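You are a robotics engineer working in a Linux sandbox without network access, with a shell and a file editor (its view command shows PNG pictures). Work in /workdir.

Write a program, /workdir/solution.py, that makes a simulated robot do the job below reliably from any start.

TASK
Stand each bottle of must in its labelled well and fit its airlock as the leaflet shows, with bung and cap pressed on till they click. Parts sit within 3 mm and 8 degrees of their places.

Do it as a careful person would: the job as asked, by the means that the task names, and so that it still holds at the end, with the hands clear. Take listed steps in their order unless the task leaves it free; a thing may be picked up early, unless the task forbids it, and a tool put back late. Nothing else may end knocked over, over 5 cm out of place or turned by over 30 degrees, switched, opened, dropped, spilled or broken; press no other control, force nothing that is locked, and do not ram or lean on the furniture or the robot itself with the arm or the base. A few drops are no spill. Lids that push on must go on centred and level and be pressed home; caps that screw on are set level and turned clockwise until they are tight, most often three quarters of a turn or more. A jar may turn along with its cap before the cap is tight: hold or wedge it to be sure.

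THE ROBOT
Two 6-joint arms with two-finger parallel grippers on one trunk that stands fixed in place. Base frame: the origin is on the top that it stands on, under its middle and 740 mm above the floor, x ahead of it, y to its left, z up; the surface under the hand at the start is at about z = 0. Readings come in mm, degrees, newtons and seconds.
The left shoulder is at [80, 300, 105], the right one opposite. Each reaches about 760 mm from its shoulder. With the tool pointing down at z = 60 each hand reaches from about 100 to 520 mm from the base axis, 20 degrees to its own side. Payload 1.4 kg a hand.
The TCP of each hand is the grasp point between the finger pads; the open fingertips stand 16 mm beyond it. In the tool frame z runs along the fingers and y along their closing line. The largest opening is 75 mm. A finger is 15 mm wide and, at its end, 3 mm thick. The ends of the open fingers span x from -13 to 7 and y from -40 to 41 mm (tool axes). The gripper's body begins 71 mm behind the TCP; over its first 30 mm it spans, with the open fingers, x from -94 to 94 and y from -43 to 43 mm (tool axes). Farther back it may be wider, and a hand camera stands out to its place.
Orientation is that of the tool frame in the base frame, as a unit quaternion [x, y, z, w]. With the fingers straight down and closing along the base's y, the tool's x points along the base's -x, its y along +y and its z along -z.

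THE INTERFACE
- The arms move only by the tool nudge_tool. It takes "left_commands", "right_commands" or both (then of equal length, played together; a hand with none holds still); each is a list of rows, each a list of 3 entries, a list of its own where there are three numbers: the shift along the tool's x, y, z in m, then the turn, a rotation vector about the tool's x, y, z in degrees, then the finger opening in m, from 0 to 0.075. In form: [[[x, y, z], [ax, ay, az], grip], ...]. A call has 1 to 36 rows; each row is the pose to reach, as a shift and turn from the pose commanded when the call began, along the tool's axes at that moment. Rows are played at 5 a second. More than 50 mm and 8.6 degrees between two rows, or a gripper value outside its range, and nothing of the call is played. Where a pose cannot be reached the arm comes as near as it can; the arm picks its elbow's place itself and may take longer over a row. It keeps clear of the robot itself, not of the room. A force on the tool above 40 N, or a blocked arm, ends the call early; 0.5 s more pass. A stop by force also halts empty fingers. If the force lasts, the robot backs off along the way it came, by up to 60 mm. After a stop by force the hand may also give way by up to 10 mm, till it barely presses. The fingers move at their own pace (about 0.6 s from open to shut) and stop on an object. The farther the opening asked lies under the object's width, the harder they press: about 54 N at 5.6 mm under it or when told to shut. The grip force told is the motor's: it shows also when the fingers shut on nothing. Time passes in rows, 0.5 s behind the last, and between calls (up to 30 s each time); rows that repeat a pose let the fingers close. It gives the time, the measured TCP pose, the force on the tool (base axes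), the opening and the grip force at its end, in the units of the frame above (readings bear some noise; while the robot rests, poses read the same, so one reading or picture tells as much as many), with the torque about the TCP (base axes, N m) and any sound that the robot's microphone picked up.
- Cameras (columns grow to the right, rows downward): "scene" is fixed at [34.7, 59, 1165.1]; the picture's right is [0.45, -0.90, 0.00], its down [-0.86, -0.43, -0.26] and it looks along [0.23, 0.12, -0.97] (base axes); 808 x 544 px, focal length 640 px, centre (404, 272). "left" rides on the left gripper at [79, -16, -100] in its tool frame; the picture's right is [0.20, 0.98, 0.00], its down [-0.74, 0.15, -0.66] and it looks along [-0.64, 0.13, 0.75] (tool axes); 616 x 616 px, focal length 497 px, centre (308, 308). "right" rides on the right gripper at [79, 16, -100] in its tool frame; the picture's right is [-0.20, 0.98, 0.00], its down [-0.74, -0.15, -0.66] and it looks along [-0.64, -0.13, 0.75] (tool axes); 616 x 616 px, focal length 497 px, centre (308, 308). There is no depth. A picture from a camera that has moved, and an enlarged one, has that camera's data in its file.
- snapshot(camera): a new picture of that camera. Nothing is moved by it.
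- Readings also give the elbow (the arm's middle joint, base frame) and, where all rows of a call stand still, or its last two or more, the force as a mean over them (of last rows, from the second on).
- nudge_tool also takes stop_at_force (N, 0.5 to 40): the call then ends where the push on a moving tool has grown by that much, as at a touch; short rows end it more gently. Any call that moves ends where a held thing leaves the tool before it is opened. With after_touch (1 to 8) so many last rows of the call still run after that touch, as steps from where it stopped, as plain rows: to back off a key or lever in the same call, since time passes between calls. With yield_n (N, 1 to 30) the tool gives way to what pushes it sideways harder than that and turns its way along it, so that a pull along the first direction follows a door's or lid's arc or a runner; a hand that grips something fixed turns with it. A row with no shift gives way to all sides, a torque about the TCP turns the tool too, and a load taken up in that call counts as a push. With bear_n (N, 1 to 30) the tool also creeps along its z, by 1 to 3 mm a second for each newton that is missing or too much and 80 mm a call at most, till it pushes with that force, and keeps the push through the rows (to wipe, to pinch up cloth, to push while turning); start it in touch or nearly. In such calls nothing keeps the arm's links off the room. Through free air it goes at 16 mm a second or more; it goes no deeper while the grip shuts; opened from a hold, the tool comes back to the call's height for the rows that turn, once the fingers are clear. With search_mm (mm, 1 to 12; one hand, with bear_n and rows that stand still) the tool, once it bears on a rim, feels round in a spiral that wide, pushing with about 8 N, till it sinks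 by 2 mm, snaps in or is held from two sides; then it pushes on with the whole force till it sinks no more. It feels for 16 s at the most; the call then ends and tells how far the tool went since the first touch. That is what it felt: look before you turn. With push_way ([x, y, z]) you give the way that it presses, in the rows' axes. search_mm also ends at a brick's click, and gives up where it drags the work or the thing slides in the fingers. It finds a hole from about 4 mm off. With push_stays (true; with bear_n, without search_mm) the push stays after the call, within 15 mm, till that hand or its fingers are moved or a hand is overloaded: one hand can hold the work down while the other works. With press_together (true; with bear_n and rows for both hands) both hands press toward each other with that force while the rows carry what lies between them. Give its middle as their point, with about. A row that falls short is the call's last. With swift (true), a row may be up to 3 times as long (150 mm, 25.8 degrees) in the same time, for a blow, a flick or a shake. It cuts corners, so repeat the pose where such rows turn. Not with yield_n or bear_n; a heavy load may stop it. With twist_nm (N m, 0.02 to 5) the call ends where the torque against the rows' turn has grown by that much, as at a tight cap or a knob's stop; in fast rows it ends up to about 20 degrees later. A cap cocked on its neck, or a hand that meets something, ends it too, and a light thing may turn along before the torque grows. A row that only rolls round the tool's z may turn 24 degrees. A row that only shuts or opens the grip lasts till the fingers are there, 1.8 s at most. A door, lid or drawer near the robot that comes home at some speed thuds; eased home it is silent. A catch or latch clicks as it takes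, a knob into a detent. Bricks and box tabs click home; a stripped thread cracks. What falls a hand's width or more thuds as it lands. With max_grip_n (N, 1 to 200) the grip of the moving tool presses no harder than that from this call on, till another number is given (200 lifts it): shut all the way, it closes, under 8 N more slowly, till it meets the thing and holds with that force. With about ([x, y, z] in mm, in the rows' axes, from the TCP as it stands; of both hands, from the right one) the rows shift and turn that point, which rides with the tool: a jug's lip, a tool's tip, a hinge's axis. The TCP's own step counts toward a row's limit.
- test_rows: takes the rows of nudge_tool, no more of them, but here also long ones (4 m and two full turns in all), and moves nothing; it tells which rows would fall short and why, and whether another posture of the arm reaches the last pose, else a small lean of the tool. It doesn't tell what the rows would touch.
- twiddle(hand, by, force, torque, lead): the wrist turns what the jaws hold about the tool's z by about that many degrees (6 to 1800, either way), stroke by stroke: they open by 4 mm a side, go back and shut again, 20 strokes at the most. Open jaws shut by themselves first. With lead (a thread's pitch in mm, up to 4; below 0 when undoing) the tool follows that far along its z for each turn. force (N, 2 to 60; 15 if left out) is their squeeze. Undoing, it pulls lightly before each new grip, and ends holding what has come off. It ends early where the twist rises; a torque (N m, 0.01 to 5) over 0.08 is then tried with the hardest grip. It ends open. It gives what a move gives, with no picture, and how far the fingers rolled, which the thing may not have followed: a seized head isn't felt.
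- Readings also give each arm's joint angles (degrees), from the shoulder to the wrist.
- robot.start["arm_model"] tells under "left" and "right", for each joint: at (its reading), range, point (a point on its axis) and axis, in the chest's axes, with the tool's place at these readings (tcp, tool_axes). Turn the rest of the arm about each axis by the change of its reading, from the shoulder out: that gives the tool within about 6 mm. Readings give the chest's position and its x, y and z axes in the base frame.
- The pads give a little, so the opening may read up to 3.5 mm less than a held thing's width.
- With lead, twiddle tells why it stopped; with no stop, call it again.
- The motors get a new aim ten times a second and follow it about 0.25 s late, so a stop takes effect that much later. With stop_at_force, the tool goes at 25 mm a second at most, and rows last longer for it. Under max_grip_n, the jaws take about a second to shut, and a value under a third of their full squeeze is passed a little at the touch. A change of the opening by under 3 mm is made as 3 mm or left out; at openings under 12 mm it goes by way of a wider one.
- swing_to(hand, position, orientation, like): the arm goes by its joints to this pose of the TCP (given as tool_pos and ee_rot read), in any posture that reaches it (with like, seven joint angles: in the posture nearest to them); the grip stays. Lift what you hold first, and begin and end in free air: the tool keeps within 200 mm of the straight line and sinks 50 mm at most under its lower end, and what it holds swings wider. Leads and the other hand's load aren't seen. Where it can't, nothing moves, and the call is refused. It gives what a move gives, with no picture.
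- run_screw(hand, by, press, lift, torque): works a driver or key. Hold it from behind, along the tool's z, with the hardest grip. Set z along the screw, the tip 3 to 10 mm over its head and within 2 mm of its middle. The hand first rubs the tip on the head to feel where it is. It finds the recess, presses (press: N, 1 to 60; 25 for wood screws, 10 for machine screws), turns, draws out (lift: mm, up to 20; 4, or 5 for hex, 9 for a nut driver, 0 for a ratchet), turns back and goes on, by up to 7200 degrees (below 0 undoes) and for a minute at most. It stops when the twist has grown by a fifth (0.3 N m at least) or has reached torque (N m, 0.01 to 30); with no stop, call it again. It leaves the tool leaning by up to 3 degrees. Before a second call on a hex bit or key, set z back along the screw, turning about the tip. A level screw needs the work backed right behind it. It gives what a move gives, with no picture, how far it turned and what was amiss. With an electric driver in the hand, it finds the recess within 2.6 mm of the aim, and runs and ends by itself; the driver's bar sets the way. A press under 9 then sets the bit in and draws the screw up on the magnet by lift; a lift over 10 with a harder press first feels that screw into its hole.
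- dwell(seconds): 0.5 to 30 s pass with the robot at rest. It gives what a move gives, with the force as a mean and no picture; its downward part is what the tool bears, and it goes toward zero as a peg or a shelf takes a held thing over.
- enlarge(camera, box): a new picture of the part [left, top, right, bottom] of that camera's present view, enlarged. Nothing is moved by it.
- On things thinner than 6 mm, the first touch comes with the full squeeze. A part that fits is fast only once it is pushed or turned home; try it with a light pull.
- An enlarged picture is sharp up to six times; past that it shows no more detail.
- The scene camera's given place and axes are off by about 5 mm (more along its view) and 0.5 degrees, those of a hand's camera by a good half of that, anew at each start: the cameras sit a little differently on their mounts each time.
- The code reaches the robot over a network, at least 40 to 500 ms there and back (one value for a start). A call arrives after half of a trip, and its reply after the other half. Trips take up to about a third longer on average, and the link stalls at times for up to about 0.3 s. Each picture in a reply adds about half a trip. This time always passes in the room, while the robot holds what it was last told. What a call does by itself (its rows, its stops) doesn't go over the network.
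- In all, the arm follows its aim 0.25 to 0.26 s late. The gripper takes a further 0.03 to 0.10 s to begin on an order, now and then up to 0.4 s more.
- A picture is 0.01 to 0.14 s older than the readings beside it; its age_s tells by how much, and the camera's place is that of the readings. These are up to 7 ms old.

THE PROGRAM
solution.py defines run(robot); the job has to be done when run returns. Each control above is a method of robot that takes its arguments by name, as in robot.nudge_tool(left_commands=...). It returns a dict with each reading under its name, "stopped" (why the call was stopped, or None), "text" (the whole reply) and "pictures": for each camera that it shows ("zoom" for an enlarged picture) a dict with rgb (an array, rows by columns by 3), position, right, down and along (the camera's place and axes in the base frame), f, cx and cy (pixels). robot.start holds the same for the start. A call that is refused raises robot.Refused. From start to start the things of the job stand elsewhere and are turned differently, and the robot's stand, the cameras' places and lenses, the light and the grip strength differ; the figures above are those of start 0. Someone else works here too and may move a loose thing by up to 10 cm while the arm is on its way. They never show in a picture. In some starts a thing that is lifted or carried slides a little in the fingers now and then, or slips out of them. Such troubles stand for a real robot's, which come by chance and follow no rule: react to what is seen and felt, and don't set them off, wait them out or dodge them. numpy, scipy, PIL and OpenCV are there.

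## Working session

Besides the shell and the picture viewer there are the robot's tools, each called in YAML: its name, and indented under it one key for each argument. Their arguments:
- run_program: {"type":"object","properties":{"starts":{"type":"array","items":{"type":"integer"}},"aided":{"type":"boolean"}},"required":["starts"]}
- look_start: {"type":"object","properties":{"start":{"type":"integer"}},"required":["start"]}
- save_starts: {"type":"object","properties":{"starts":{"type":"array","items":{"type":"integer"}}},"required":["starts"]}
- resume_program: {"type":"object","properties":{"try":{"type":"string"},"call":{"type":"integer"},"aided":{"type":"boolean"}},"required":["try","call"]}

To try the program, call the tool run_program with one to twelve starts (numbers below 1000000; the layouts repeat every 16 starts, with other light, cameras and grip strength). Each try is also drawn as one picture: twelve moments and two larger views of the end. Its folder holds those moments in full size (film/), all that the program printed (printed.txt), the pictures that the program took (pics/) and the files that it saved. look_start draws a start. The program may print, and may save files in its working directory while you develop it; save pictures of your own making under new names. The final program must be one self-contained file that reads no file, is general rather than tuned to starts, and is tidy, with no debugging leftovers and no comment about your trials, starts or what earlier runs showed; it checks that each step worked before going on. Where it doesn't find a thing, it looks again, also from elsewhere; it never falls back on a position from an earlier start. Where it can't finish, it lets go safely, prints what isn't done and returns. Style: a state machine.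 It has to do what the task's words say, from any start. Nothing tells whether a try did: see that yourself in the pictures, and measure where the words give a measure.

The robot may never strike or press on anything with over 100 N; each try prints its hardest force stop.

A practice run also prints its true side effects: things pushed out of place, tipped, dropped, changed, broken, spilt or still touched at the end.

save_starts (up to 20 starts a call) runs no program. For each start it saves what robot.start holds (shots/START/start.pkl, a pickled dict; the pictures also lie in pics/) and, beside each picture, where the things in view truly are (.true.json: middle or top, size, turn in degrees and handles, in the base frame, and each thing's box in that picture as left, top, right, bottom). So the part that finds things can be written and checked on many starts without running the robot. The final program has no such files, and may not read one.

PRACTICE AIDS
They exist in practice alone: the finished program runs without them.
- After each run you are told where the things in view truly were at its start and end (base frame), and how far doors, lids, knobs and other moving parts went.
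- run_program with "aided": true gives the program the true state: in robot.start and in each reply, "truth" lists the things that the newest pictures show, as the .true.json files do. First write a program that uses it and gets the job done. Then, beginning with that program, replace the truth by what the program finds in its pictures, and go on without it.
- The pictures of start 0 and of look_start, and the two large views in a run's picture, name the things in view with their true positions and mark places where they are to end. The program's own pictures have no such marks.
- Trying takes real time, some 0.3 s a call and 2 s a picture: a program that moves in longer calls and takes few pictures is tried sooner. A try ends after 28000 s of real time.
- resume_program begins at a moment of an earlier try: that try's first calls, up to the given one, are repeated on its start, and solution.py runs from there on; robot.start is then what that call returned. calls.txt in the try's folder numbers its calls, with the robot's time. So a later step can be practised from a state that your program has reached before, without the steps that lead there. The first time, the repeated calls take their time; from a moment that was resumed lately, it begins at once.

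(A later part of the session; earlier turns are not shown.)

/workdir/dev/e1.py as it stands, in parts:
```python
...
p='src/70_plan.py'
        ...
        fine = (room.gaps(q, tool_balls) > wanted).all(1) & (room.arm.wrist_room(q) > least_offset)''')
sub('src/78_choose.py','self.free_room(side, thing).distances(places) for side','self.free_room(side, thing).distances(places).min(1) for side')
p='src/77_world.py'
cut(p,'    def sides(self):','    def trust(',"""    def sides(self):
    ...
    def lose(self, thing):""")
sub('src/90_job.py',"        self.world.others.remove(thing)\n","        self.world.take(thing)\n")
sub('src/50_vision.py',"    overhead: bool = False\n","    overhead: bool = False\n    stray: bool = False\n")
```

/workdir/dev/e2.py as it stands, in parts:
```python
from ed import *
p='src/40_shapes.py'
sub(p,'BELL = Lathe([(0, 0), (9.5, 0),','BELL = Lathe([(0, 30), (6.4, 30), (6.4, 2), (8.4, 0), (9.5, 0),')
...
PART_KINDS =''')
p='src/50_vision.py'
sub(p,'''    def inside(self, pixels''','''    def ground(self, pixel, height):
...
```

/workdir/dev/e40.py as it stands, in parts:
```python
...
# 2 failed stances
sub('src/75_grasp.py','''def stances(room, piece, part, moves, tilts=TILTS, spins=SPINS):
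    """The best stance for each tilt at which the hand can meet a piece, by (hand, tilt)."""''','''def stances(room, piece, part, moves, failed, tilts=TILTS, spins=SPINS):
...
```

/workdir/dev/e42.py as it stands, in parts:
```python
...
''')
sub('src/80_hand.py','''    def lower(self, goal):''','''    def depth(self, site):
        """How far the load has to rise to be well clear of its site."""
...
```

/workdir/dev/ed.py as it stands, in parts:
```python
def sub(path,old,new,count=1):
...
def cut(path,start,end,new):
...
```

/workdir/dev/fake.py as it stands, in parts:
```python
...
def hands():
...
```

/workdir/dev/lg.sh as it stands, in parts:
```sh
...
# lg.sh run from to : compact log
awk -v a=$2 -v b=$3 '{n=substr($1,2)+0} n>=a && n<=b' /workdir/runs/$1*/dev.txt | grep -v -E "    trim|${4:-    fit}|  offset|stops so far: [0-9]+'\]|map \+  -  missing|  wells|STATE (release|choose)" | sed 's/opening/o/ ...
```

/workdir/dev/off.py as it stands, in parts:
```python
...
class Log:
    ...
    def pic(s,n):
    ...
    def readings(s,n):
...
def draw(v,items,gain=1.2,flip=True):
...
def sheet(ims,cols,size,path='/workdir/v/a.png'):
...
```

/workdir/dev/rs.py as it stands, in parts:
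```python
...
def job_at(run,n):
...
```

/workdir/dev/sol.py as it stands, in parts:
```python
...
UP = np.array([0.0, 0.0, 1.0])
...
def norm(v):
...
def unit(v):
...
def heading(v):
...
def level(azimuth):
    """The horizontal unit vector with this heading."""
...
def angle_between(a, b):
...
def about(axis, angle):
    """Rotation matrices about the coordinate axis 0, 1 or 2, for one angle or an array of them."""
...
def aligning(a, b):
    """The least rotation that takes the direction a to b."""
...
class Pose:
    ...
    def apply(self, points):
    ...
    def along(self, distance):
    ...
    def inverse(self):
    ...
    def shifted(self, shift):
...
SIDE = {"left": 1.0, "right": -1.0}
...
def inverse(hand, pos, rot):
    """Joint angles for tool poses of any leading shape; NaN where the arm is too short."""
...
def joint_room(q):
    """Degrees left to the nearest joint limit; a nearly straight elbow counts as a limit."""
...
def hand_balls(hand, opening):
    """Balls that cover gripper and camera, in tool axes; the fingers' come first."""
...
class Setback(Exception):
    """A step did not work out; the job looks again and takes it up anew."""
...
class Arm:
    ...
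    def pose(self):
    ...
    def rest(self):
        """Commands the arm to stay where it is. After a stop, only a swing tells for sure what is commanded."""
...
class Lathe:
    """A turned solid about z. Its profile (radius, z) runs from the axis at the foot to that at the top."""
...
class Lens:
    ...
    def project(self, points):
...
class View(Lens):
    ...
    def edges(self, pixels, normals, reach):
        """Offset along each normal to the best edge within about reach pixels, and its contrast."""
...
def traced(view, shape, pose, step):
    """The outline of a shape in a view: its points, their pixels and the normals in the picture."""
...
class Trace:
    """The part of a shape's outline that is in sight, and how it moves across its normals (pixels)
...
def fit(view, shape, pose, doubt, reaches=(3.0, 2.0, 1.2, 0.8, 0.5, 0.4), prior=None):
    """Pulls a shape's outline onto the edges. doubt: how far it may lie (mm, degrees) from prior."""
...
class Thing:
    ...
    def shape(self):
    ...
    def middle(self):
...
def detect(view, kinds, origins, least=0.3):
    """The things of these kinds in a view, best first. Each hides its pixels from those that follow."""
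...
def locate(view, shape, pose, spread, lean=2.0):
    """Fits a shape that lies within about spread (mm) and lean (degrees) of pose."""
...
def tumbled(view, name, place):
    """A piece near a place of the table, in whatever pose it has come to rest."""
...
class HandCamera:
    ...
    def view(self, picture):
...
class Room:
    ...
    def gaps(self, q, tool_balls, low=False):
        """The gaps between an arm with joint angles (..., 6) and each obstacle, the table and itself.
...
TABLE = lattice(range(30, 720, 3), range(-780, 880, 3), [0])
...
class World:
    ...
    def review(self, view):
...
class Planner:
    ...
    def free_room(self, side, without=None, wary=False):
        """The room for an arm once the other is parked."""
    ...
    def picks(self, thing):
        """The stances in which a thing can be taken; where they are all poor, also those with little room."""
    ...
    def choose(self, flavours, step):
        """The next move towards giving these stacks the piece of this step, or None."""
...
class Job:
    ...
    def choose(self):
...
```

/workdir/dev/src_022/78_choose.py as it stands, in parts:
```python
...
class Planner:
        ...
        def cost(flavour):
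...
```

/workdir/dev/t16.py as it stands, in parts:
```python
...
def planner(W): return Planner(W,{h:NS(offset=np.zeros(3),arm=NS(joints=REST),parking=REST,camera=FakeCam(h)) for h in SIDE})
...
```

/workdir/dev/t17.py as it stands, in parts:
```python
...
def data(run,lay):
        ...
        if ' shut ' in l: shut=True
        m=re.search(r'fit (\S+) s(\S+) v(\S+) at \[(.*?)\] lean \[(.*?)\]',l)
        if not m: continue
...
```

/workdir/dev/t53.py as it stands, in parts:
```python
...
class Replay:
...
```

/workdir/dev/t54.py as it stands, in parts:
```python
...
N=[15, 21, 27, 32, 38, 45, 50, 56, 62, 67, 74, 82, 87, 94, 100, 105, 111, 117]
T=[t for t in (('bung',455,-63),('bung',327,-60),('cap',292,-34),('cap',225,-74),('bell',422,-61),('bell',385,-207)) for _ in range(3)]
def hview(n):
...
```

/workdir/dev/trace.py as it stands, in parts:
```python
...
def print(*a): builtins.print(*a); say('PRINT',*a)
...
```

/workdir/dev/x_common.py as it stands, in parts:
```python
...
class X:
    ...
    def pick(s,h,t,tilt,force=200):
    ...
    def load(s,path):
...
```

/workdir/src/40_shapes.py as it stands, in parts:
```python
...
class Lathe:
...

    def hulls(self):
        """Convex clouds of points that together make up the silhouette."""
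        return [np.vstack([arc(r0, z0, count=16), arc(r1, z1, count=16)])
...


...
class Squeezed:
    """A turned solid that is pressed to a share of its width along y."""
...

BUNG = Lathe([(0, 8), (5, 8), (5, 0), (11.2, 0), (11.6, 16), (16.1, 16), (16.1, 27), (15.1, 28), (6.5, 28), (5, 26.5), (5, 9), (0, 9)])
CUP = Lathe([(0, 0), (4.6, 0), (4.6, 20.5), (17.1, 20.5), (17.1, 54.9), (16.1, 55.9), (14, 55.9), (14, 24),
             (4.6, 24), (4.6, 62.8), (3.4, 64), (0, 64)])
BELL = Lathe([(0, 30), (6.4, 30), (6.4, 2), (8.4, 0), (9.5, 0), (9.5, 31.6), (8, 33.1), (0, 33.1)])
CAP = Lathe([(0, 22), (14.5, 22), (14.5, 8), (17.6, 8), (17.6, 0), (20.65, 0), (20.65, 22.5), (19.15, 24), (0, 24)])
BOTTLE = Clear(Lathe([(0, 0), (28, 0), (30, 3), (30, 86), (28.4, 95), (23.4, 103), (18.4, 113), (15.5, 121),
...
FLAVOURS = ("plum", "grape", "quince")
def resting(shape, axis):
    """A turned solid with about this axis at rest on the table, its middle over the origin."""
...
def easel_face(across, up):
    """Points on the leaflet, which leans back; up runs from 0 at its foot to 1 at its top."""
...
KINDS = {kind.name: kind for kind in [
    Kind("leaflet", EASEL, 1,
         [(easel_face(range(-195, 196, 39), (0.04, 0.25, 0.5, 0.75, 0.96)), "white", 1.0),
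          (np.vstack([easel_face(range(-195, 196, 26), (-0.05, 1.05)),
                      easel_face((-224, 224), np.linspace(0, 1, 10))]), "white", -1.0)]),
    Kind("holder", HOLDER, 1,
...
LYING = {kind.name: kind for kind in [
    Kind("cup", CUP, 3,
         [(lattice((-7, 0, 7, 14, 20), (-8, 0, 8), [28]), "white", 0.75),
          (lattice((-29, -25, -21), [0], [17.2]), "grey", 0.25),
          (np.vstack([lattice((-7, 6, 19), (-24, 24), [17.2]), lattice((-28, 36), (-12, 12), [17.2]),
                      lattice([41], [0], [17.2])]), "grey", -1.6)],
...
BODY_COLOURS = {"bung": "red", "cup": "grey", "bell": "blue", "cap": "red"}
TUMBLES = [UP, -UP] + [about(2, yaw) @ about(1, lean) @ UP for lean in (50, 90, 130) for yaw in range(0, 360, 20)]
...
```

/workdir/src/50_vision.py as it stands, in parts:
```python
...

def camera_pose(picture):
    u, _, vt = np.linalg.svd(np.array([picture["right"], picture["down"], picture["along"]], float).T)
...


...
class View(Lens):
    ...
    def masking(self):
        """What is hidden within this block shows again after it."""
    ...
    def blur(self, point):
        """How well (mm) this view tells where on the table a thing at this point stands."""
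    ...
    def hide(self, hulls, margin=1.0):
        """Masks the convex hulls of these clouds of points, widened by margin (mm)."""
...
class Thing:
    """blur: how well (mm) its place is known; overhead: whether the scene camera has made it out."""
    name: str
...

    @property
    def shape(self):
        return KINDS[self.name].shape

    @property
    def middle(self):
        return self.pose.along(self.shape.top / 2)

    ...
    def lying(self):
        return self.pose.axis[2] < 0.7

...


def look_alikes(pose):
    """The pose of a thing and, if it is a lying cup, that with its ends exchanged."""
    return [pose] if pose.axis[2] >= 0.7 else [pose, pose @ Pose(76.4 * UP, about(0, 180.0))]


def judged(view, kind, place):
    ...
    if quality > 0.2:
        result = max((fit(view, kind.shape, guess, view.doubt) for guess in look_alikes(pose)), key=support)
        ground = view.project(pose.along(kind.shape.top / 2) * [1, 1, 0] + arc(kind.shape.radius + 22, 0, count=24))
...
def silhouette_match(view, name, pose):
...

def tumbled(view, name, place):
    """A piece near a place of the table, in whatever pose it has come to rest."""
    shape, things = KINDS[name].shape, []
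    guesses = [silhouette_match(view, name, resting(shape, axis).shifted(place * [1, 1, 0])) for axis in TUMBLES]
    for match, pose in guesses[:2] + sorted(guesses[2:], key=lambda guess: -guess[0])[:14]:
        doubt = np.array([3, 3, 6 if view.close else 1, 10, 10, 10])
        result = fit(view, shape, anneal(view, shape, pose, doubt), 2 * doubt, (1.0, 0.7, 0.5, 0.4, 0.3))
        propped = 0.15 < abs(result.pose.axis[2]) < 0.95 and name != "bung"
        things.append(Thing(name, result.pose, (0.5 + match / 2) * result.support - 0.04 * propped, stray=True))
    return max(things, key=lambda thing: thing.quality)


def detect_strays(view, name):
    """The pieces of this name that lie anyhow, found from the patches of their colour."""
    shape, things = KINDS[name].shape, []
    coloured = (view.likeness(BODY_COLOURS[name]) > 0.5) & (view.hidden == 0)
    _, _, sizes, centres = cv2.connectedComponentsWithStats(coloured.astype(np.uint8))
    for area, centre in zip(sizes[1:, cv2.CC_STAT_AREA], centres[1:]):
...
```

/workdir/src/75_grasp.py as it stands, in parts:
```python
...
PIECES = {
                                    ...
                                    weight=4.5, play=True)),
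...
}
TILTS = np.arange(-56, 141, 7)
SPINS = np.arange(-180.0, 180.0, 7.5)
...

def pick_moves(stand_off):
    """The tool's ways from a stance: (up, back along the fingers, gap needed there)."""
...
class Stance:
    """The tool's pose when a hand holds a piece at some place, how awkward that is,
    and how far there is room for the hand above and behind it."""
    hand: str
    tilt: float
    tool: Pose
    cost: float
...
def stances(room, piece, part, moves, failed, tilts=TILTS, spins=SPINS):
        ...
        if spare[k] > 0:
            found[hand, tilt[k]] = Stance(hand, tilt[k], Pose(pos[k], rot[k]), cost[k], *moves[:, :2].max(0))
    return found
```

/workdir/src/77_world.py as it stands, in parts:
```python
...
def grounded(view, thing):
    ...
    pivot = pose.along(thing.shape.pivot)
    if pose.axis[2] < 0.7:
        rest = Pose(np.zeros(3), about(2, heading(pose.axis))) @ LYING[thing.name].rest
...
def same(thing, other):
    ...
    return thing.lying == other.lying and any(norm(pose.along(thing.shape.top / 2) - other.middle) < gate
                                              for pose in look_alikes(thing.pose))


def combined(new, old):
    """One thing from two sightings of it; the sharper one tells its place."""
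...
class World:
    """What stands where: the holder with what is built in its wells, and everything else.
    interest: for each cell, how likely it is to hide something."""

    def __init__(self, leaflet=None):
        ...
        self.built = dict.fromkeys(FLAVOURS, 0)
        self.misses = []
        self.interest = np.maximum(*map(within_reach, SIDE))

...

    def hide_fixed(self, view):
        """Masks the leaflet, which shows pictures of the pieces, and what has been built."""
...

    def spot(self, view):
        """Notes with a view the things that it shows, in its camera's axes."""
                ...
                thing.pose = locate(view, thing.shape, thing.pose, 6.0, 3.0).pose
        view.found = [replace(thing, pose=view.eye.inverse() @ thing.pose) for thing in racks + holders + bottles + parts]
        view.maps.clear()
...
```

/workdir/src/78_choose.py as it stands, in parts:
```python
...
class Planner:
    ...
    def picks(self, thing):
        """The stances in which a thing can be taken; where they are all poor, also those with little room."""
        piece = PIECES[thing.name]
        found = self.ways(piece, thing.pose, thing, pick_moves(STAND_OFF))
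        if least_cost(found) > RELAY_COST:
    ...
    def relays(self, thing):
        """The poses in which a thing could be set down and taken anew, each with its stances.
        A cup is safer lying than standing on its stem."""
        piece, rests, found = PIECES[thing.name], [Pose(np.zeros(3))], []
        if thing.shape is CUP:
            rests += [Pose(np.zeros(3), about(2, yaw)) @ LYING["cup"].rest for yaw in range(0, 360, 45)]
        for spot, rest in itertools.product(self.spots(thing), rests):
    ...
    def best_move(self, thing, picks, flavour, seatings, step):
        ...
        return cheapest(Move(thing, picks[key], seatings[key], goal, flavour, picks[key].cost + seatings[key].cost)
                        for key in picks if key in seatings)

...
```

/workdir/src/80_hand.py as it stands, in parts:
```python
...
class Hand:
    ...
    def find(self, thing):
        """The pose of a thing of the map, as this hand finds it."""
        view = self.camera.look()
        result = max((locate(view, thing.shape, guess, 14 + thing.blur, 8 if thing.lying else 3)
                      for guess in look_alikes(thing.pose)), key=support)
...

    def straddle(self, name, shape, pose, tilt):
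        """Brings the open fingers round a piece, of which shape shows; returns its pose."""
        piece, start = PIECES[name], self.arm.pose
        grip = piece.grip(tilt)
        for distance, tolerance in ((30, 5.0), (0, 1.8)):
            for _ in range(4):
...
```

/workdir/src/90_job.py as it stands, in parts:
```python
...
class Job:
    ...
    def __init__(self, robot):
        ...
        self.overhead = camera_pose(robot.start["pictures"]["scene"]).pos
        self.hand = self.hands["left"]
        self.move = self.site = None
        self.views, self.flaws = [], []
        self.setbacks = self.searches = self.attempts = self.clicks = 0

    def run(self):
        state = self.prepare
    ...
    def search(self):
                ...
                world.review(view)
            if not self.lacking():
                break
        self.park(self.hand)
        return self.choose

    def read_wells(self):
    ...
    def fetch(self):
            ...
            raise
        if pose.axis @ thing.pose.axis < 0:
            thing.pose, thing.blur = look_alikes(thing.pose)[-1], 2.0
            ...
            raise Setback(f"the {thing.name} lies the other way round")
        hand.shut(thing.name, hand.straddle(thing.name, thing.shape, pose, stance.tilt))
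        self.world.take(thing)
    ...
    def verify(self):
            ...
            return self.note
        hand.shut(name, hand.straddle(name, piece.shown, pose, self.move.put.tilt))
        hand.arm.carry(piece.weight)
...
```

View /workdir/v/a.png

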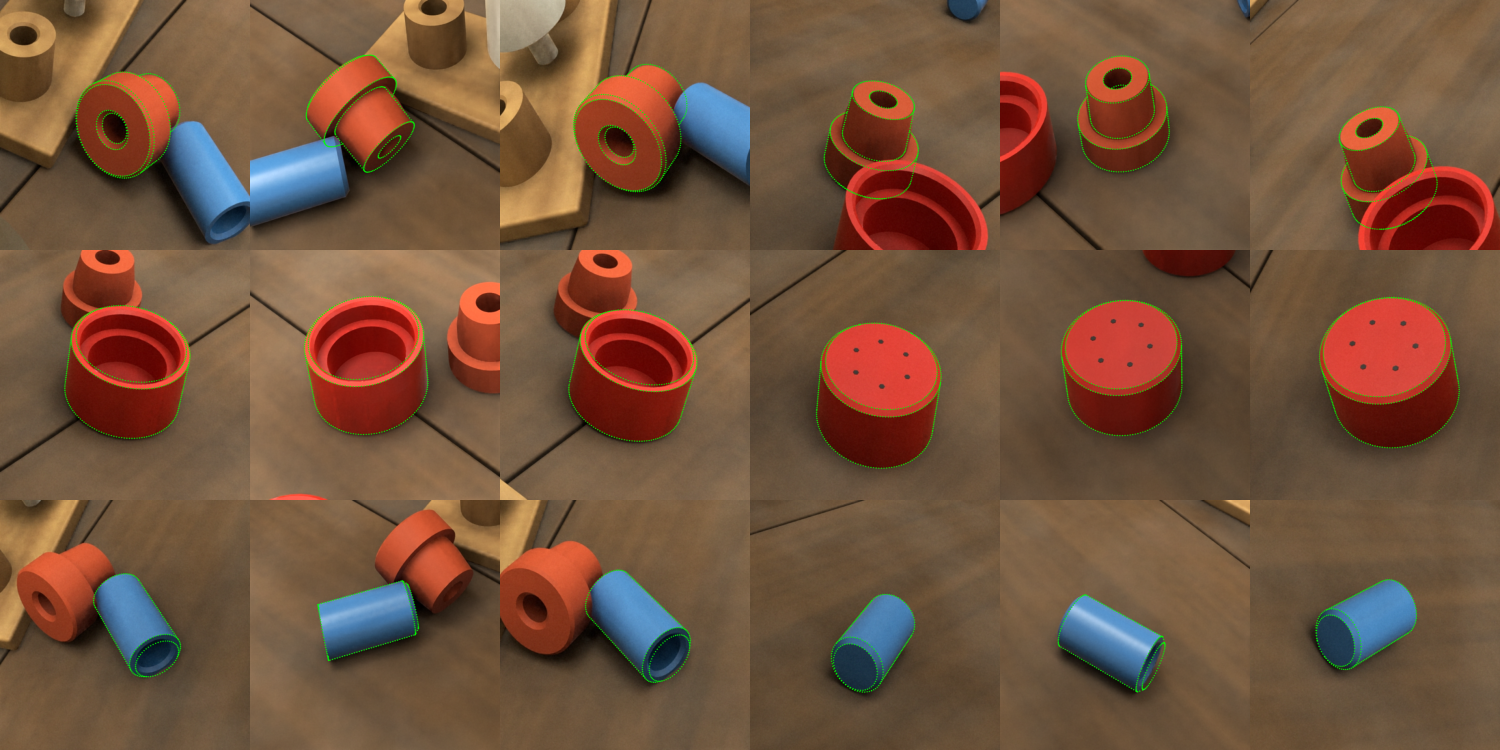

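```bash
cd /workdir; export OMP_NUM_THREADS=1 OPENBLAS_NUM_THREADS=1; cat > dev/t55.py <<'E'
from t54 import *
def score(v,shape,pose):
    r=fit(v,shape,pose,np.array([3,3,6,5,5,5.]),(0.8,0.5,0.3,0.3)); t=Trace(v,shape,r.pose,2.5); o,c=v.edges(t.pixels,t.normals,3)
    return np.mean(np.exp(-(o/1.5)**2)*np.clip(c/.015,0,1)),r.support
def tune(name,mk,x,items):
    V=[]
    for n,axis in items:
        v=hview(n); k=N.index(n); t=tumbled(v,name,np.array([*T[k][1:],0.])); p=t.pose
        if p.axis@axis<0: p=p@Pose(t.shape.top*UP,about(0,180.))
        V.append((v,p))
    f=lambda x: np.mean([score(v,Lathe(mk(*x)),p) for v,p in V],0)
    x=np.array(x,float); best=f(x); print(name,x,best)
    for step in (1.2,.6,.3,.15):
        for j in range(len(x)):
            for d in (1,-1):
                while True:
                    y=x.copy(); y[j]+=d*step; s=f(y)
                    if s[0]>best[0]+1e-3: x,best=y,s
                    else: break
    print(name,x,best); return [draw(v,[(Lathe(mk(*x)),fit(v,Lathe(mk(*x)),p,np.array([3,3,6,5,5,5.]),(0.8,0.5,0.3,0.3)).pose)]) for v,p in V[:3]]
ims=tune('cap',lambda a,b,c,d:[(0,d),(a,d),(a,b),(c,b),(c,0),(20.65,0),(20.65,22.5),(19.15,24),(0,24)],[15.5,8,18,22],[(n,-UP) for n in(50,56,62)])
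ims+=tune('bell',lambda a,b,c:[(0,30),(a,30),(a,b),(c,0),(9.5,0),(9.5,31.6),(8,33.1),(0,33.1)],[6,1.5,7.5],[(87,level(-33.)),(100,level(-33.)),(111,level(110.))])
ims+=tune('bung',lambda a,b,c,d:[(0,8),(c,8),(c,0),(a,0),(b,d),(16.1,d),(16.1,27),(15.1,28),(6.5,28),(5,26.5),(5,9),(0,9)],[10.5,12.5,5,16],[(38,-UP),(32,-UP),(21,level(84.)),(45,-UP)])
sheet(ims,3,450)
E
python3 dev/t55.py
```

```text
cap [15.5  8.  18.  22. ] [0.44 0.39]
cap [17.6   8.15 18.75 20.65] [0.6  0.56]
bell [6.  1.5 7.5] [0.59 0.61]
bell [7.2 2.7 6.3] [0.62 0.68]
bung [10.5 12.5  5.  16. ] [0.69 0.75]
bung [10.65 13.1   5.   16.  ] [0.79 0.81]
```

View /workdir/v/a.png

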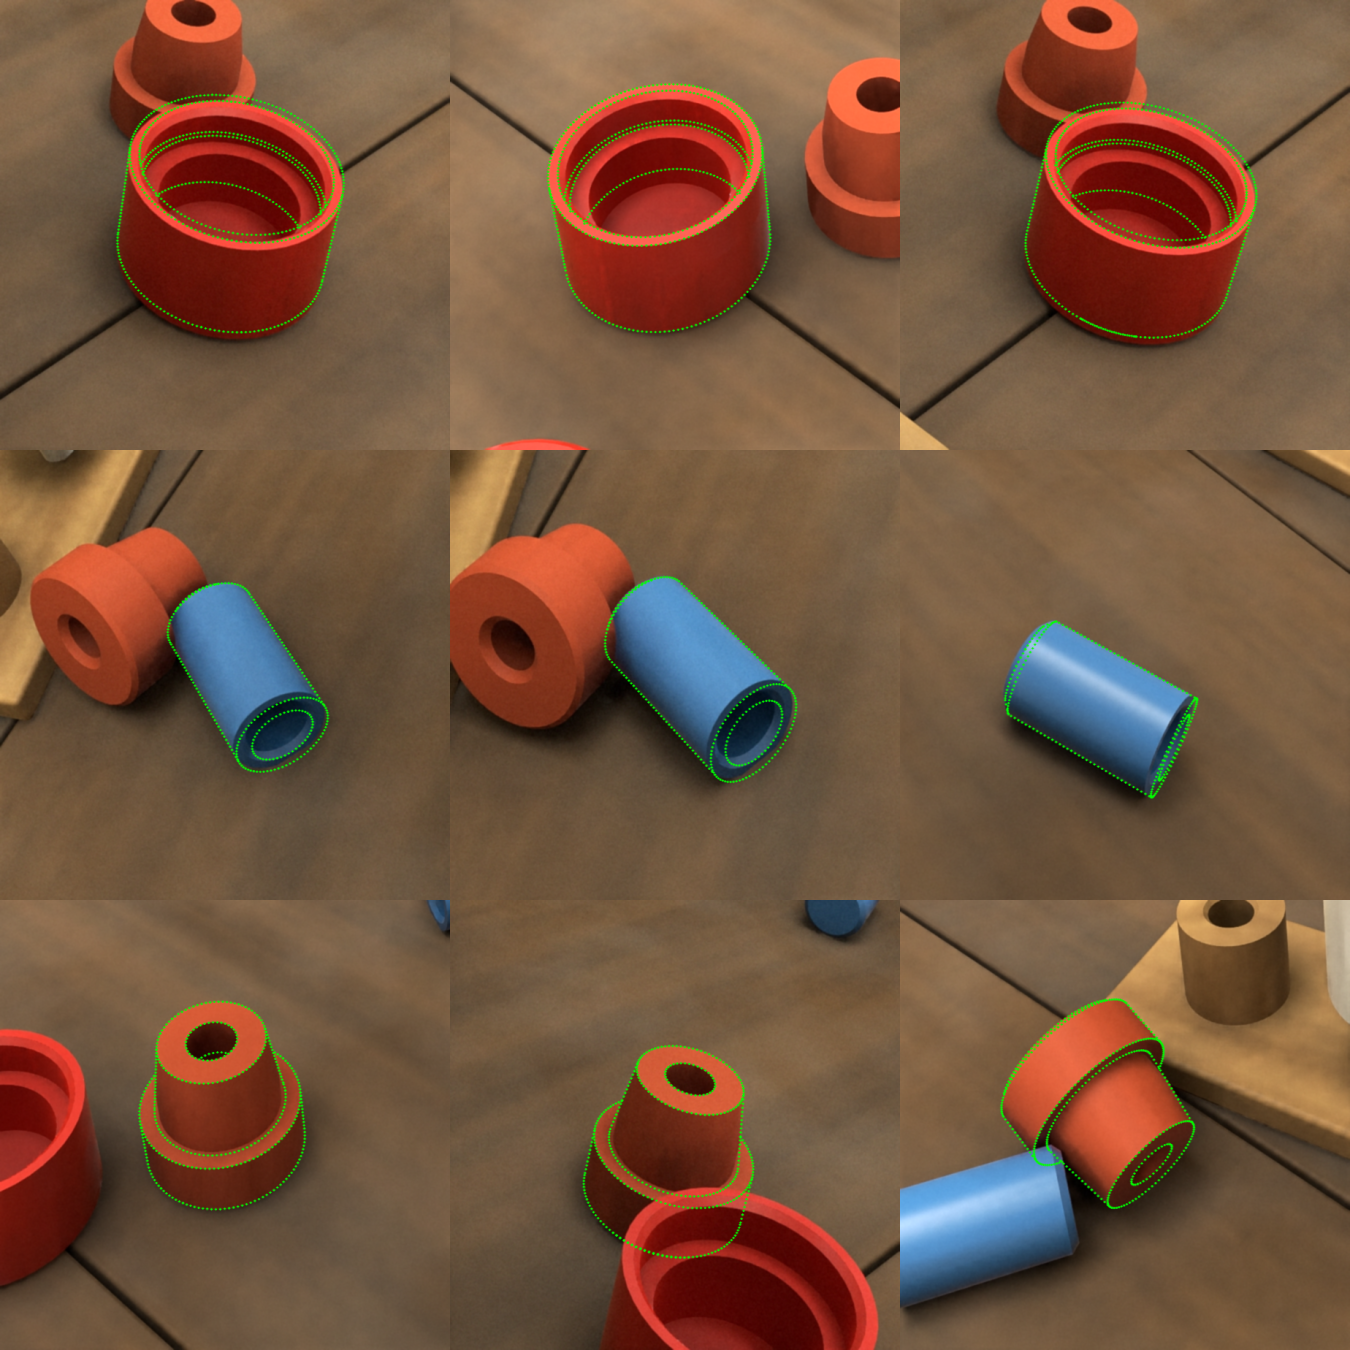

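```bash
cd /workdir; export OMP_NUM_THREADS=1 OPENBLAS_NUM_THREADS=1; python3 - <<'E'
s=open('dev/t55.py').read()
s=s[:s.index("ims=tune('cap'")].replace("        V.append((v,p))","        p=locate(v,Lathe(mk(*x)),p,3,3).pose\n        V.append((v,p))")
s+='''ims=tune('cap',lambda a,b,c,d,e,f:[(0,d),(a,d),(a,b),(c,b),(c,f),(e,0),(20.65,0),(20.65,22.5),(19.15,24),(0,24)],[14,8,17.6,22,18.8,1.2],[(n,-UP) for n in(50,56,62)])
ims+=tune('bell',lambda a,b,c:[(0,30),(a,30),(a,b),(c,0),(9.5,0),(9.5,31.6),(8,33.1),(0,33.1)],[6,1.6,7.6],[(87,level(-33.)),(100,level(-33.)),(111,level(110.))])
sheet(ims,3,450)
'''
open('dev/t55.py','w').write(s)
E
python3 dev/t55.py
```

```text
cap [14.   8.  17.6 22.  18.8  1.2] [0.88 0.96]
cap [14.    8.   17.6  23.2  21.2   1.05] [0.93 0.95]
bell [6.  1.6 7.6] [0.82 0.86]
bell [7.2 1.6 7.6] [0.88 0.92]
```

View /workdir/v/a.png

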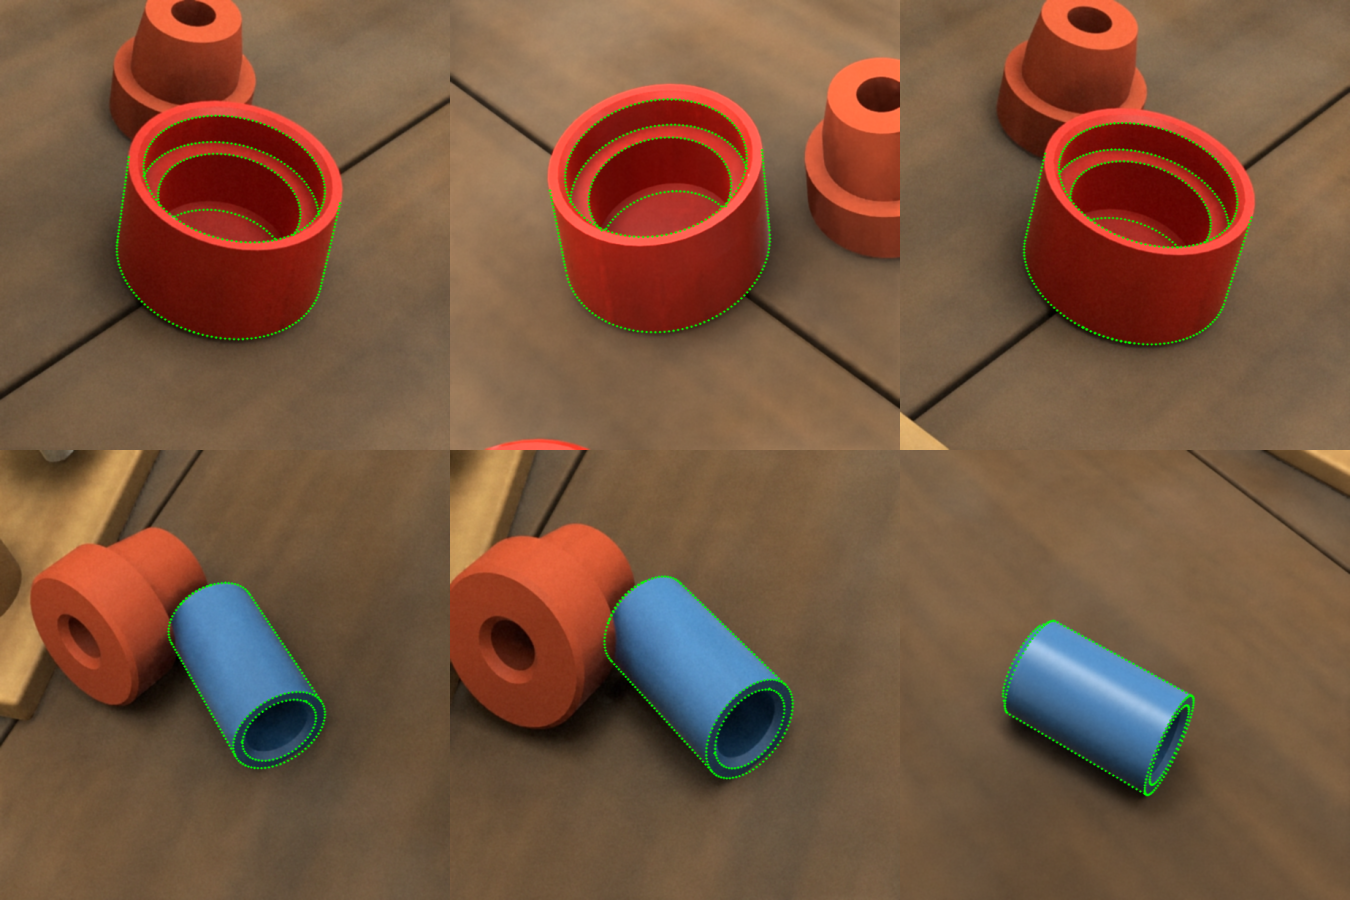

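```bash
cd /workdir; export OMP_NUM_THREADS=1 OPENBLAS_NUM_THREADS=1; cat > dev/e3.py <<'E'
from ed import *
p='src/40_shapes.py'
sub(p,'(0, 30), (6.4, 30), (6.4, 2), (8.4, 0),','(0, 30), (6, 30), (6, 1.6), (7.6, 0),')
sub(p,'(0, 22), (14.5, 22), (14.5, 8), (17.6, 8), (17.6, 0), (20.65, 0), ','(0, 22), (14, 22), (14, 8), (17.6, 8), (17.6, 1.2), (18.8, 0), (20.65, 0),\n             ')
p='src/50_vision.py'
cut(p,'def tumbled(','def detect_strays(','''def tumbled(view, name, place):
    """A piece near a place of the table, in whatever pose it has come to rest."""
    shape = KINDS[name].shape

    def fitted(guess):
        result = locate(view, shape, guess, 3.0, 7.0)
        propped = 0.35 < abs(result.pose.axis[2]) < 0.94
        quality = (1 + silhouette_match(view, name, result.pose)[0]) / 2 * result.support - 0.04 * propped
        return Thing(name, result.pose, quality, stray=True)

    guesses = [silhouette_match(view, name, resting(shape, axis).shifted(place * [1, 1, 0])) for axis in TUMBLES]
    things = [fitted(pose) for _, pose in guesses[:2] + sorted(guesses[2:], key=lambda guess: -guess[0])[:10]]
    things += [fitted(reversed_ends(shape, thing.pose)) for thing in sorted(things, key=quality)[-3:]]
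    return max(things, key=quality)


''')
sub(p,'''def look_alikes(pose):
    """The pose of a thing and, if it is a lying cup, that with its ends exchanged."""
    return [pose] if pose.axis[2] >= 0.7 else [pose, pose @ Pose(76.4 * UP, about(0, 180.0))]
''','''def quality(thing):
    return thing.quality


def reversed_ends(shape, pose):
    """The pose in which a piece's body lies as it does now, but the other way round."""
    return pose @ Pose((76.4 if shape is CUP else shape.top) * UP, about(0, 180.0))


def look_alikes(shape, pose):
    """The pose of a thing and, if it is lying, that with its ends exchanged."""
    return [pose] if pose.axis[2] > UPRIGHT else [pose, reversed_ends(shape, pose)]
''')
sub(p,'quality = (1 + silhouette_match(view, name, result.pose)[0]) / 2 * result.support - 0.04 * propped\n        return Thing(name, result.pose, quality, stray=True)',
 'match, _ = silhouette_match(view, name, result.pose)\n        return Thing(name, result.pose, (1 + match) / 2 * result.support - 0.04 * propped, stray=True)')
sub(p,'look_alikes(pose)), key','look_alikes(kind.shape, pose)), key')
sub(p,'return self.pose.axis[2] < 0.7','return self.pose.axis[2] < UPRIGHT')
sub(p,'def camera_pose(','UPRIGHT = np.cos(np.radians(20))\n\n\ndef camera_pose(')
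sub('src/77_world.py','look_alikes(thing.pose)','look_alikes(thing.shape, thing.pose)')
sub('src/80_hand.py','look_alikes(thing.pose)','look_alikes(thing.shape, thing.pose)')
sub('src/90_job.py','look_alikes(thing.pose)','look_alikes(thing.shape, thing.pose)')
E
cd dev; python3 e3.py; cd ..; python3 dev/build.py devlog.py trace.py x6.py; cat > dev/t56.py <<'E'
from rs import *
import re
mk=lambda a,b,*m:Lathe([(0,8),(5,8),(5,0),(a,0),*m,(b,16),(16.1,16),(16.1,27),(15.1,28),(6.5,28),(5,26.5),(5,9),(0,9)])
S=[mk(11.2,11.6),mk(10.65,13.1),mk(10.5,13.0),mk(10.65,12.5)]; R=[]
for run in ('042_start65','042_start67','042_start70','042_start74'):
    job,L=job_at(run,100)
    for l in [l for l in open(L.dir+'/dev.txt') if re.search(r'fit ~?BUNG',l)][::3]:
        n=int(l[1:l.index(']')]); at=np.array(re.search(r'at \[(.*?)\]',l)[1].split(),float); le=np.radians(np.array(re.search(r'lean \[(.*?)\]',l)[1].split(),float))
        h=job.hands[L.L[n][1]['camera']]; job.link.readings=L.readings(n); v=h.camera.view(L.pic(n)); ax=unit([*le,1])
        p=Pose(at-14*ax,aligning(UP,ax)); held=h.arm.opening<33
        if at[2]>100 and at[2]<165: continue
        p=h.arm.pose@squared(h.arm.pose.inverse()@p)
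        r=[locate(v,Squeezed(s,min((h.arm.opening+1)/32,1)) if held else s,p,2,1) for s in S]
        R.append([held]+[x.support for x in r]+[norm(r[1].pose.pos-r[0].pose.pos),r[1].pose.pos[2]-r[0].pose.pos[2]])
R=np.array(R)
for k in (0,1): print(k,(R[:,0]==k).sum(),R[R[:,0]==k].mean(0))
E
python3 dev/t56.py; python3 dev/t54.py
```

```text
0 15 [0.   0.9  0.93 0.94 0.92 0.94 0.37]
1 21 [1.   0.84 0.95 0.94 0.91 0.6  0.15]
15 bung 0.77 [452. -64.  15.] lean 73 yaw 83 1.1s
21 bung 0.65 [450. -62.  16.] lean 72 yaw 84 1.2s
27 bung 0.78 [453. -64.  16.] lean 72 yaw 84 1.3s
32 bung 0.49 [327. -62.  16.] lean 179 yaw 148 1.1s
38 bung 0.63 [327. -57.  15.] lean 179 yaw -117 1.2s
45 bung 0.46 [327. -62.  16.] lean 179 yaw 163 1.1s
50 cap 0.87 [289. -34.  14.] lean 179 yaw -112 1.6s
56 cap 0.93 [289. -32.  15.] lean 180 yaw -8 1.5s
62 cap 0.87 [288. -35.  14.] lean 179 yaw -108 1.4s
67 cap 0.95 [224. -76.  15.] lean 1 yaw 83 1.4s
74 cap 0.94 [225. -73.  15.] lean 0 yaw -177 1.5s
82 cap 0.93 [223. -75.  14.] lean 1 yaw 65 1.5s
87 bell 0.81 [420. -61.  12.] lean 89 yaw -33 0.7s
94 bell 0.92 [419. -58.  11.] lean 89 yaw -32 0.7s
100 bell 0.78 [421. -60.  12.] lean 89 yaw -33 0.8s
105 bell 0.90 [ 384. -207.   14.] lean 90 yaw 110 0.7s
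111 bell 0.77 [ 381. -206.   10.] lean 89 yaw 110 0.8s
117 bell 0.92 [ 383. -207.   14.] lean 90 yaw 110 0.8s
```

```bash
cd /workdir; export OMP_NUM_THREADS=1 OPENBLAS_NUM_THREADS=1; cat > dev/e4.py <<'E'
from ed import *
p='src/40_shapes.py'
cut(p,'BUNG = Lathe(','CUP = Lathe(','''BUNG = Lathe([(0, 8), (5, 8), (5, 0), (10.6, 0), (13.05, 16), (16.1, 16), (16.1, 27), (15.1, 28), (6.5, 28), (5, 26.5),
              (5, 9), (0, 9)])
''')
sub('src/60_cameras.py','.axis[2] < 0.7','.axis[2] < UPRIGHT')
sub('src/50_vision.py','''    """blur: how well (mm) its place is known; overhead: whether the scene camera has made it out."""''',
'''    """blur: how well (mm) its place is known; overhead: whether the scene camera has made it out;
    stray: whether it may have fallen, so that it could be in any pose."""''')
sub('src/50_vision.py','''    def hulls(self):
        return [self.pose.apply(cloud)''','''    @property
    def upside_down(self):
        return self.pose.axis[2] < -0.5

    def hulls(self):
        return [self.pose.apply(cloud)''')
p='src/77_world.py'
cut(p,'    if pose.axis[2] < 0.7:','def combined(','''    if pose.axis[2] < UPRIGHT:
        rest = resting(thing.shape, pose.axis)
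    else:
        rest = Pose(np.zeros(3), about(2, heading(pose.rot[:, 0])))
    ray, centre = pivot - view.eye.pos, rest.along(thing.shape.pivot)
    shift = pivot + (centre[2] - pivot[2]) / min(ray[2], -0.2 * norm(ray)) * ray - centre
    return replace(thing, pose=rest.shifted(shift * [1, 1, 0]), blur=view.blur(pivot), overhead=not view.close)


def same(thing, other):
    gate = 6 + 1.5 * np.hypot(thing.blur, other.blur)
    return (thing.stray or thing.lying == other.lying) and any(
        norm(pose.along(thing.shape.top / 2) - other.middle) < gate for pose in look_alikes(thing.shape, thing.pose))


''')
sub(p,'''    interest: for each cell, how likely it is to hide something."""''','''    interest: for each cell, how likely it is to hide something; fallen: the names of pieces that may lie anyhow."""''')
sub(p,"        self.misses = []\n","        self.misses, self.fallen = [], set()\n")
cut(p,'    def hide_fixed(','    def spot(','''    def hide_fixed(self, view, above=0.0):
        """Masks what has been built, and the leaflet, which shows pictures of the pieces, above a share of its height."""
        if self.leaflet is not None:
            view.hide([self.leaflet.pose.apply(easel_face((-210, 210), (above, 1)))], 6)
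        view.hide(hulls_of(self.stacks()), 8)

    def undisturbed(self, view, thing):
        """Whether a sighting is of a thing that cannot have fallen."""
        return thing.name not in self.fallen or any(same(replace(thing, blur=view.blur(thing.middle)), old)
                                                    for old in self.loose(thing.name) if not old.stray)

    def strays(self, view, known):
        """The fallen pieces that a view shows besides the known things."""
        found = []
        for name in filter(self.expected, self.fallen & set(BODY_COLOURS)):
            with view.masking():
                self.hide_fixed(view, 0.0 if name == "cup" else 0.18)
                view.hide(hulls_of([thing for thing in known if thing.quality > 0.5] + self.loose(*FLAVOURS)), 2)
                found += detect_strays(view, name)
        return found

''')
sub(p,'''        view.found = [replace(''','''        parts = [thing for thing in parts if self.undisturbed(view, thing)]
        parts += self.strays(view, parts)
        view.found = [replace(''')
p='src/75_grasp.py'
sub(p,'''    """The tool's pose when a hand holds a piece at some place, how awkward that is,
    and how far there is room for the hand above and behind it."""
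    hand: str
    tilt: float
''','''    """The tool's pose when a hand holds a piece at some place, the piece's pose in it, how awkward that is,
    and how far there is room for the hand above and behind it."""
    hand: str
    tilt: float
    grip: Pose
''')
sub(p,'Stance(hand, tilt[k], Pose(pos[k], rot[k]), cost[k], *moves[:, :2].max(0))','Stance(hand, tilt[k], piece.grip(tilt[k]), Pose(pos[k], rot[k]), cost[k],\n                                          *moves[:, :2].max(0))')
sub(p,'TILTS = np.arange(-56, 141, 7)','TILTS = np.arange(-56, 148, 7)')
sub(p,'def pick_moves(','''def piece_of(thing):
    """An upside-down piece has to be held farther from its top."""
    piece = PIECES[thing.name]
    return replace(piece, height=min(piece.height, piece.shape.top - 11)) if thing.upside_down else piece


def pick_moves(''')
p='src/78_choose.py'
sub(p,'''        piece = PIECES[thing.name]
        found = self.ways(piece, thing.pose''','''        piece = piece_of(thing)
        found = self.ways(piece, thing.pose''')
sub(p,'''        A cup is safer lying than standing on its stem."""
        piece, rests, found = PIECES[thing.name], [Pose(np.zeros(3))], []
        if thing.shape is CUP:
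            rests += [Pose(np.zeros(3), about(2, yaw)) @ LYING["cup"].rest for yaw in range(0, 360, 45)]''',
'''        A cup is safer lying than standing on its stem; an upside-down piece is first laid on its side."""
        piece, rests, found = piece_of(thing), [Pose(np.zeros(3))], []
        if thing.shape is CUP or thing.upside_down:
            rests += [resting(thing.shape, level(yaw)) for yaw in range(0, 360, 45)]''')
sub(p,'for key in picks if key in seatings)','for key in picks if key in seatings and not thing.upside_down)')
p='src/80_hand.py'
sub(p,'''        view = self.camera.look()
        result = max(''','''        if thing.stray:
            found = tumbled(self.camera.look(surroundings(thing.shape, thing.pose, 30)), thing.name, thing.middle)
            if found.quality < 0.45:
                raise Setback(f"the {thing.name} is not to be seen where it should be")
            return found.pose
        view = self.camera.look()
        result = max(''')
sub(p,'''    def straddle(self, name, shape, pose, tilt):
        """Brings the open fingers round a piece, of which shape shows; returns its pose."""
        piece, start = PIECES[name], self.arm.pose
        grip = piece.grip(tilt)
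''','''    def straddle(self, name, shape, pose, grip):
        """Brings the open fingers round a piece, of which shape shows; returns its pose."""
        piece, start = PIECES[name], self.arm.pose
''')
p='src/90_job.py'
sub(p,'pose, stance.tilt))','pose, stance.grip))')
sub(p,'pose, self.move.put.tilt))','pose, self.move.put.grip))')
cut(p,'        if pose.axis @ thing.pose.axis < 0:','        hand.shut(thing.name','''        if angle_between(pose.axis, thing.pose.axis) > (15 if thing.stray else 90):
            thing.pose = resting(thing.shape, pose.axis).shifted(pose.along(thing.shape.top / 2) * [1, 1, 0])
            thing.blur = 2.0
            self.planner.tried.pop()
            raise Setback(f"the {thing.name} lies otherwise than it seemed")
''')
sub(p,'''        hand = self.hand
        hand.let_go()
        if self.planner''','''        hand = self.hand
        if hand.load is not None:
            self.world.fallen.add(hand.load.name)
            self.world.interest[near(hand.arm.pose.pos, 220)] = 3.0
        hand.let_go()
        if self.planner''')
sub(p,'''            if not self.lacking():
                break
''','''            if not self.lacking():
                break
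            if count == 6:
                world.fallen.update(self.needed() & set(world.missing()))
''')
E
cd dev; python3 e4.py; cd ..; python3 dev/build.py devlog.py trace.py x6.py; grep -n "STATE search\|STATE choose\|map +" runs/042_start80/dev.txt | sed -n '20,60p' | cut -c1-150;  awk '$4=="snapshot"' runs/042_start80/calls.txt | tail -8
```

```text
340:[404] STATE choose t=717
341:[411]   map +  -  missing []
357:[435]   map +  - cup(171,-86) missing ['cup']
363:[444]   map +  -  missing ['cup']
369:[453]   map +  -  missing ['cup']
375:[462]   map +  -  missing ['cup']
379:[473] STATE choose t=797
380:[480]   map + cup(150,-49)1.00 -  missing []
396:[505]   map +  - cup(150,-49) missing ['cup']
402:[514]   map +  -  missing ['cup']
408:[523]   map +  -  missing ['cup']
414:[532]   map +  -  missing ['cup']
418:[544] STATE choose t=887
419:[551]   map + cup(374,-1)1.00 -  missing []
435:[575]   map +  - cup(374,-1) missing ['cup']
439:[585] STATE choose t=956
483 816.4 s snapshot
499 844.6 s snapshot
508 849.3 s snapshot
517 853.9 s snapshot
526 858.8 s snapshot
545 887.5 s snapshot
554 904.2 s snapshot
569 929.2 s snapshot
```

```bash
cd /workdir; export OMP_NUM_THREADS=1 OPENBLAS_NUM_THREADS=1; cat > dev/t57.py <<'E'
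from t53 import *
import time
def look(job,L,n):
    job.link.readings=L.readings(n); job.scene.link=Replay(L,n); return job.look(job.scene)
def show(W): print('  ',' '.join('%s%s(%d,%d,%d)%.2f'%(t.name,'*'*t.stray+('~%.0f/%.0f'%(angle_between(t.pose.axis,UP),heading(t.pose.axis)) if t.lying else ''),*t.middle,t.quality) for t in [W.holder]+W.others if t),W.missing())
if __name__=='__main__':
    for d in ([0,0,0],[10,40,0],[-60,-70,0]):
        job,L=job_at('042_start66',614); W=job.world; W.holder.pose=W.holder.pose.shifted(d); W.fallen.add('bell')
        v=look(job,L,615); t0=time.time(); W.review(v); print(d,[(t.name,round(t.quality,2)) for t in v.found],time.time()-t0); show(W)
        if not any(d):
            for t in W.loose('bell'): print({k:round(s.cost,1) for k,s in job.planner.picks(t).items()}); m=job.planner.choose(['grape'],3); print(m and (m.pick.hand,m.pick.tilt,m.cost,m.flavour))
    job,_=job_at('042_start66',70); L=Log('046_start66'); W=job.world; W.fallen={'bung','cap','bell','cup'}
    W.others=[t for t in W.others if not(t.name=='cap' and t.middle[1]>-360 and t.middle[1]<-300 and 0)]
    n=[n for n,(c,k,r) in L.L.items() if c=='snapshot' and k['camera']=='scene'][-1]
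    v=look(job,L,n); t0=time.time(); W.review(v); print(time.time()-t0); show(W)
E
python3 dev/t57.py
```

```text
[0, 0, 0] [('rack', np.float64(0.88)), ('cap', np.float64(0.77)), ('cap', np.float64(0.77)), ('cap', np.float64(0.63)), ('bell', np.float64(0.79))] 0.6965680122375488
   holder(285,134,19)0.97 rack(514,-132,4)0.88 cup~90/-119(136,-181,17)0.46 bell*~42/7(587,59,18)0.79 cap(220,-350,12)0.95 cap(229,-59,12)0.95 cap(398,-388,12)0.95 []
{}
None
[10, 40, 0] [('rack', np.float64(0.88)), ('cap', np.float64(0.77)), ('cap', np.float64(0.77)), ('cap', np.float64(0.63)), ('bell', np.float64(0.79))] 0.9889302253723145
   holder(295,174,19)0.97 rack(514,-132,4)0.88 cup~90/-119(136,-181,17)0.46 bell*~42/7(587,59,18)0.79 cap(220,-350,12)0.95 cap(229,-59,12)0.95 cap(398,-388,12)0.95 []
[-60, -70, 0] [('rack', np.float64(0.88)), ('cap', np.float64(0.77)), ('cap', np.float64(0.77)), ('bell', np.float64(0.79)), ('bell', np.float64(0.4)), ('bell', np.float64(0.43))] 1.3573861122131348
   holder(225,64,19)0.97 rack(514,-132,4)0.88 cup~90/-119(136,-181,17)0.46 bell*~42/7(587,59,18)0.79 cap(220,-350,12)0.95 cap(229,-59,12)0.95 cap(398,-388,12)0.95 []
6.800978899002075
   holder(285,134,19)0.97 rack(514,-132,4)0.78 plum(412,81,71)0.47 grape(507,276,71)0.69 quince(280,509,71)0.66 bung(305,361,14)0.94 bung(411,282,14)0.93 bung*~180/157(328,-60,14)0.70 bung*~90/84(453,-64,16)0.68 bung(112,133,14)0.45 cup(430,-284,32)0.83 cup(509,-103,32)0.83 cup*~90/28(273,-192,17)0.75 cup(131,-187,32)0.66 cup~90/-119(136,-181,17)0.46 bell(201,-217,16)0.95 bell(391,194,16)0.95 bell*~90/-33(423,-61,9)0.81 bell*~180/50(382,-201,16)0.50 bell(374,-95,16)0.48 cap(220,-350,12)0.95 cap(398,-389,12)0.95 cap*~180/-47(291,-33,12)0.78 cap*(225,-73,12)0.49 cap(229,-59,12)0.47 []
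```

```bash
cd /workdir; export OMP_NUM_THREADS=1 OPENBLAS_NUM_THREADS=1; cat > dev/t58.py <<'E'
from t57 import *
job,_=job_at('042_start66',70); L=Log('046_start66'); W=job.world
n=[n for n,(c,k,r) in L.L.items() if c=='snapshot' and k['camera']=='scene'][-1]
v=look(job,L,n); items=[]
for name,x,y in (('cap',225,-73),('bell',384,-207),('bell',203,-219),('cap',291,-33),('bung',328,-60)):
    t=tumbled(v,name,np.array([x,y,0.])); print(name,t.quality,silhouette_match(v,name,t.pose)[0],t.middle,t.pose.axis); items.append((t.shape,t.pose))
im=draw(v,[],flip=False); im[v.hidden>0]//=2
px=v.project([[420,0,0],[170,-260,0]]).astype(int); im=cv2.resize(im[px[0,1]:px[1,1],px[0,0]:px[1,0]],None,fx=3,fy=3)
for s,p in items:
    for q in traced(v,s,p,1.5)[1]: cv2.circle(im,tuple(((q-px[0]+.5)*3).astype(int).tolist()),1,(0,255,0),-1)
cv2.imwrite('v/a.png',im)
# holder with stacks
for run,n in (('042_start66',614),):
    job,L=job_at(run,n); v=look(job,L,n+1); print([(t.quality,t.middle) for t in detect(v,[KINDS['holder']],TABLE,0.1)])
    W=job.world; W.fallen.add('bell'); W.review(v); t=W.loose('bell')[0]
    for side in SIDE:
        room=job.planner.free_room(side,t); piece=piece_of(t)
        for tilt in (0,14,28,42,56,70,84):
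          for spin in (0,180):
            g=piece.grip(tilt).inverse(); tool=t.pose@Pose(np.zeros(3),about(2,spin))@g; q=inverse(side,tool.pos,tool.rot)
            if np.isfinite(q).all() and joint_room(q)>-5: G=room.gaps(q,hand_balls(side,piece.opening),True); print(side,tilt,spin,tool.axis,q.round(),joint_room(q).round(),G.min().round(1),G.argmin(),len(G))
E
python3 dev/t58.py
```

```text
cap 0.49415074704123324 0.9447222948074341 [225.55 -73.86  11.11] [ 0.02 -0.01  1.  ]
bell 0.4950330871761891 0.37643346190452576 [ 385.73 -206.97    9.46] [-0.31  0.95  0.  ]
bell 0.436949245897787 0.6589259505271912 [ 202.16 -217.04   15.66] [-0.    0.02  1.  ]
cap 0.7821762016479005 0.8852452039718628 [291.03 -33.63  13.24] [ 0.02 -0.02 -1.  ]
bung 0.699793417006731 0.8264111876487732 [328.98 -60.13  13.52] [-0.01  0.   -1.  ]
[(np.float64(0.2861767897018856), array([277.35, 136.06,  19.  ])), (np.float64(0.1472735404473791), array([471.68, -91.09,  18.99]))]
left 84 0 [ 0.66  0.1  -0.75] [ 29.  50.  59.  35. 114.  30.] 17.0 -3.6 25 31
```

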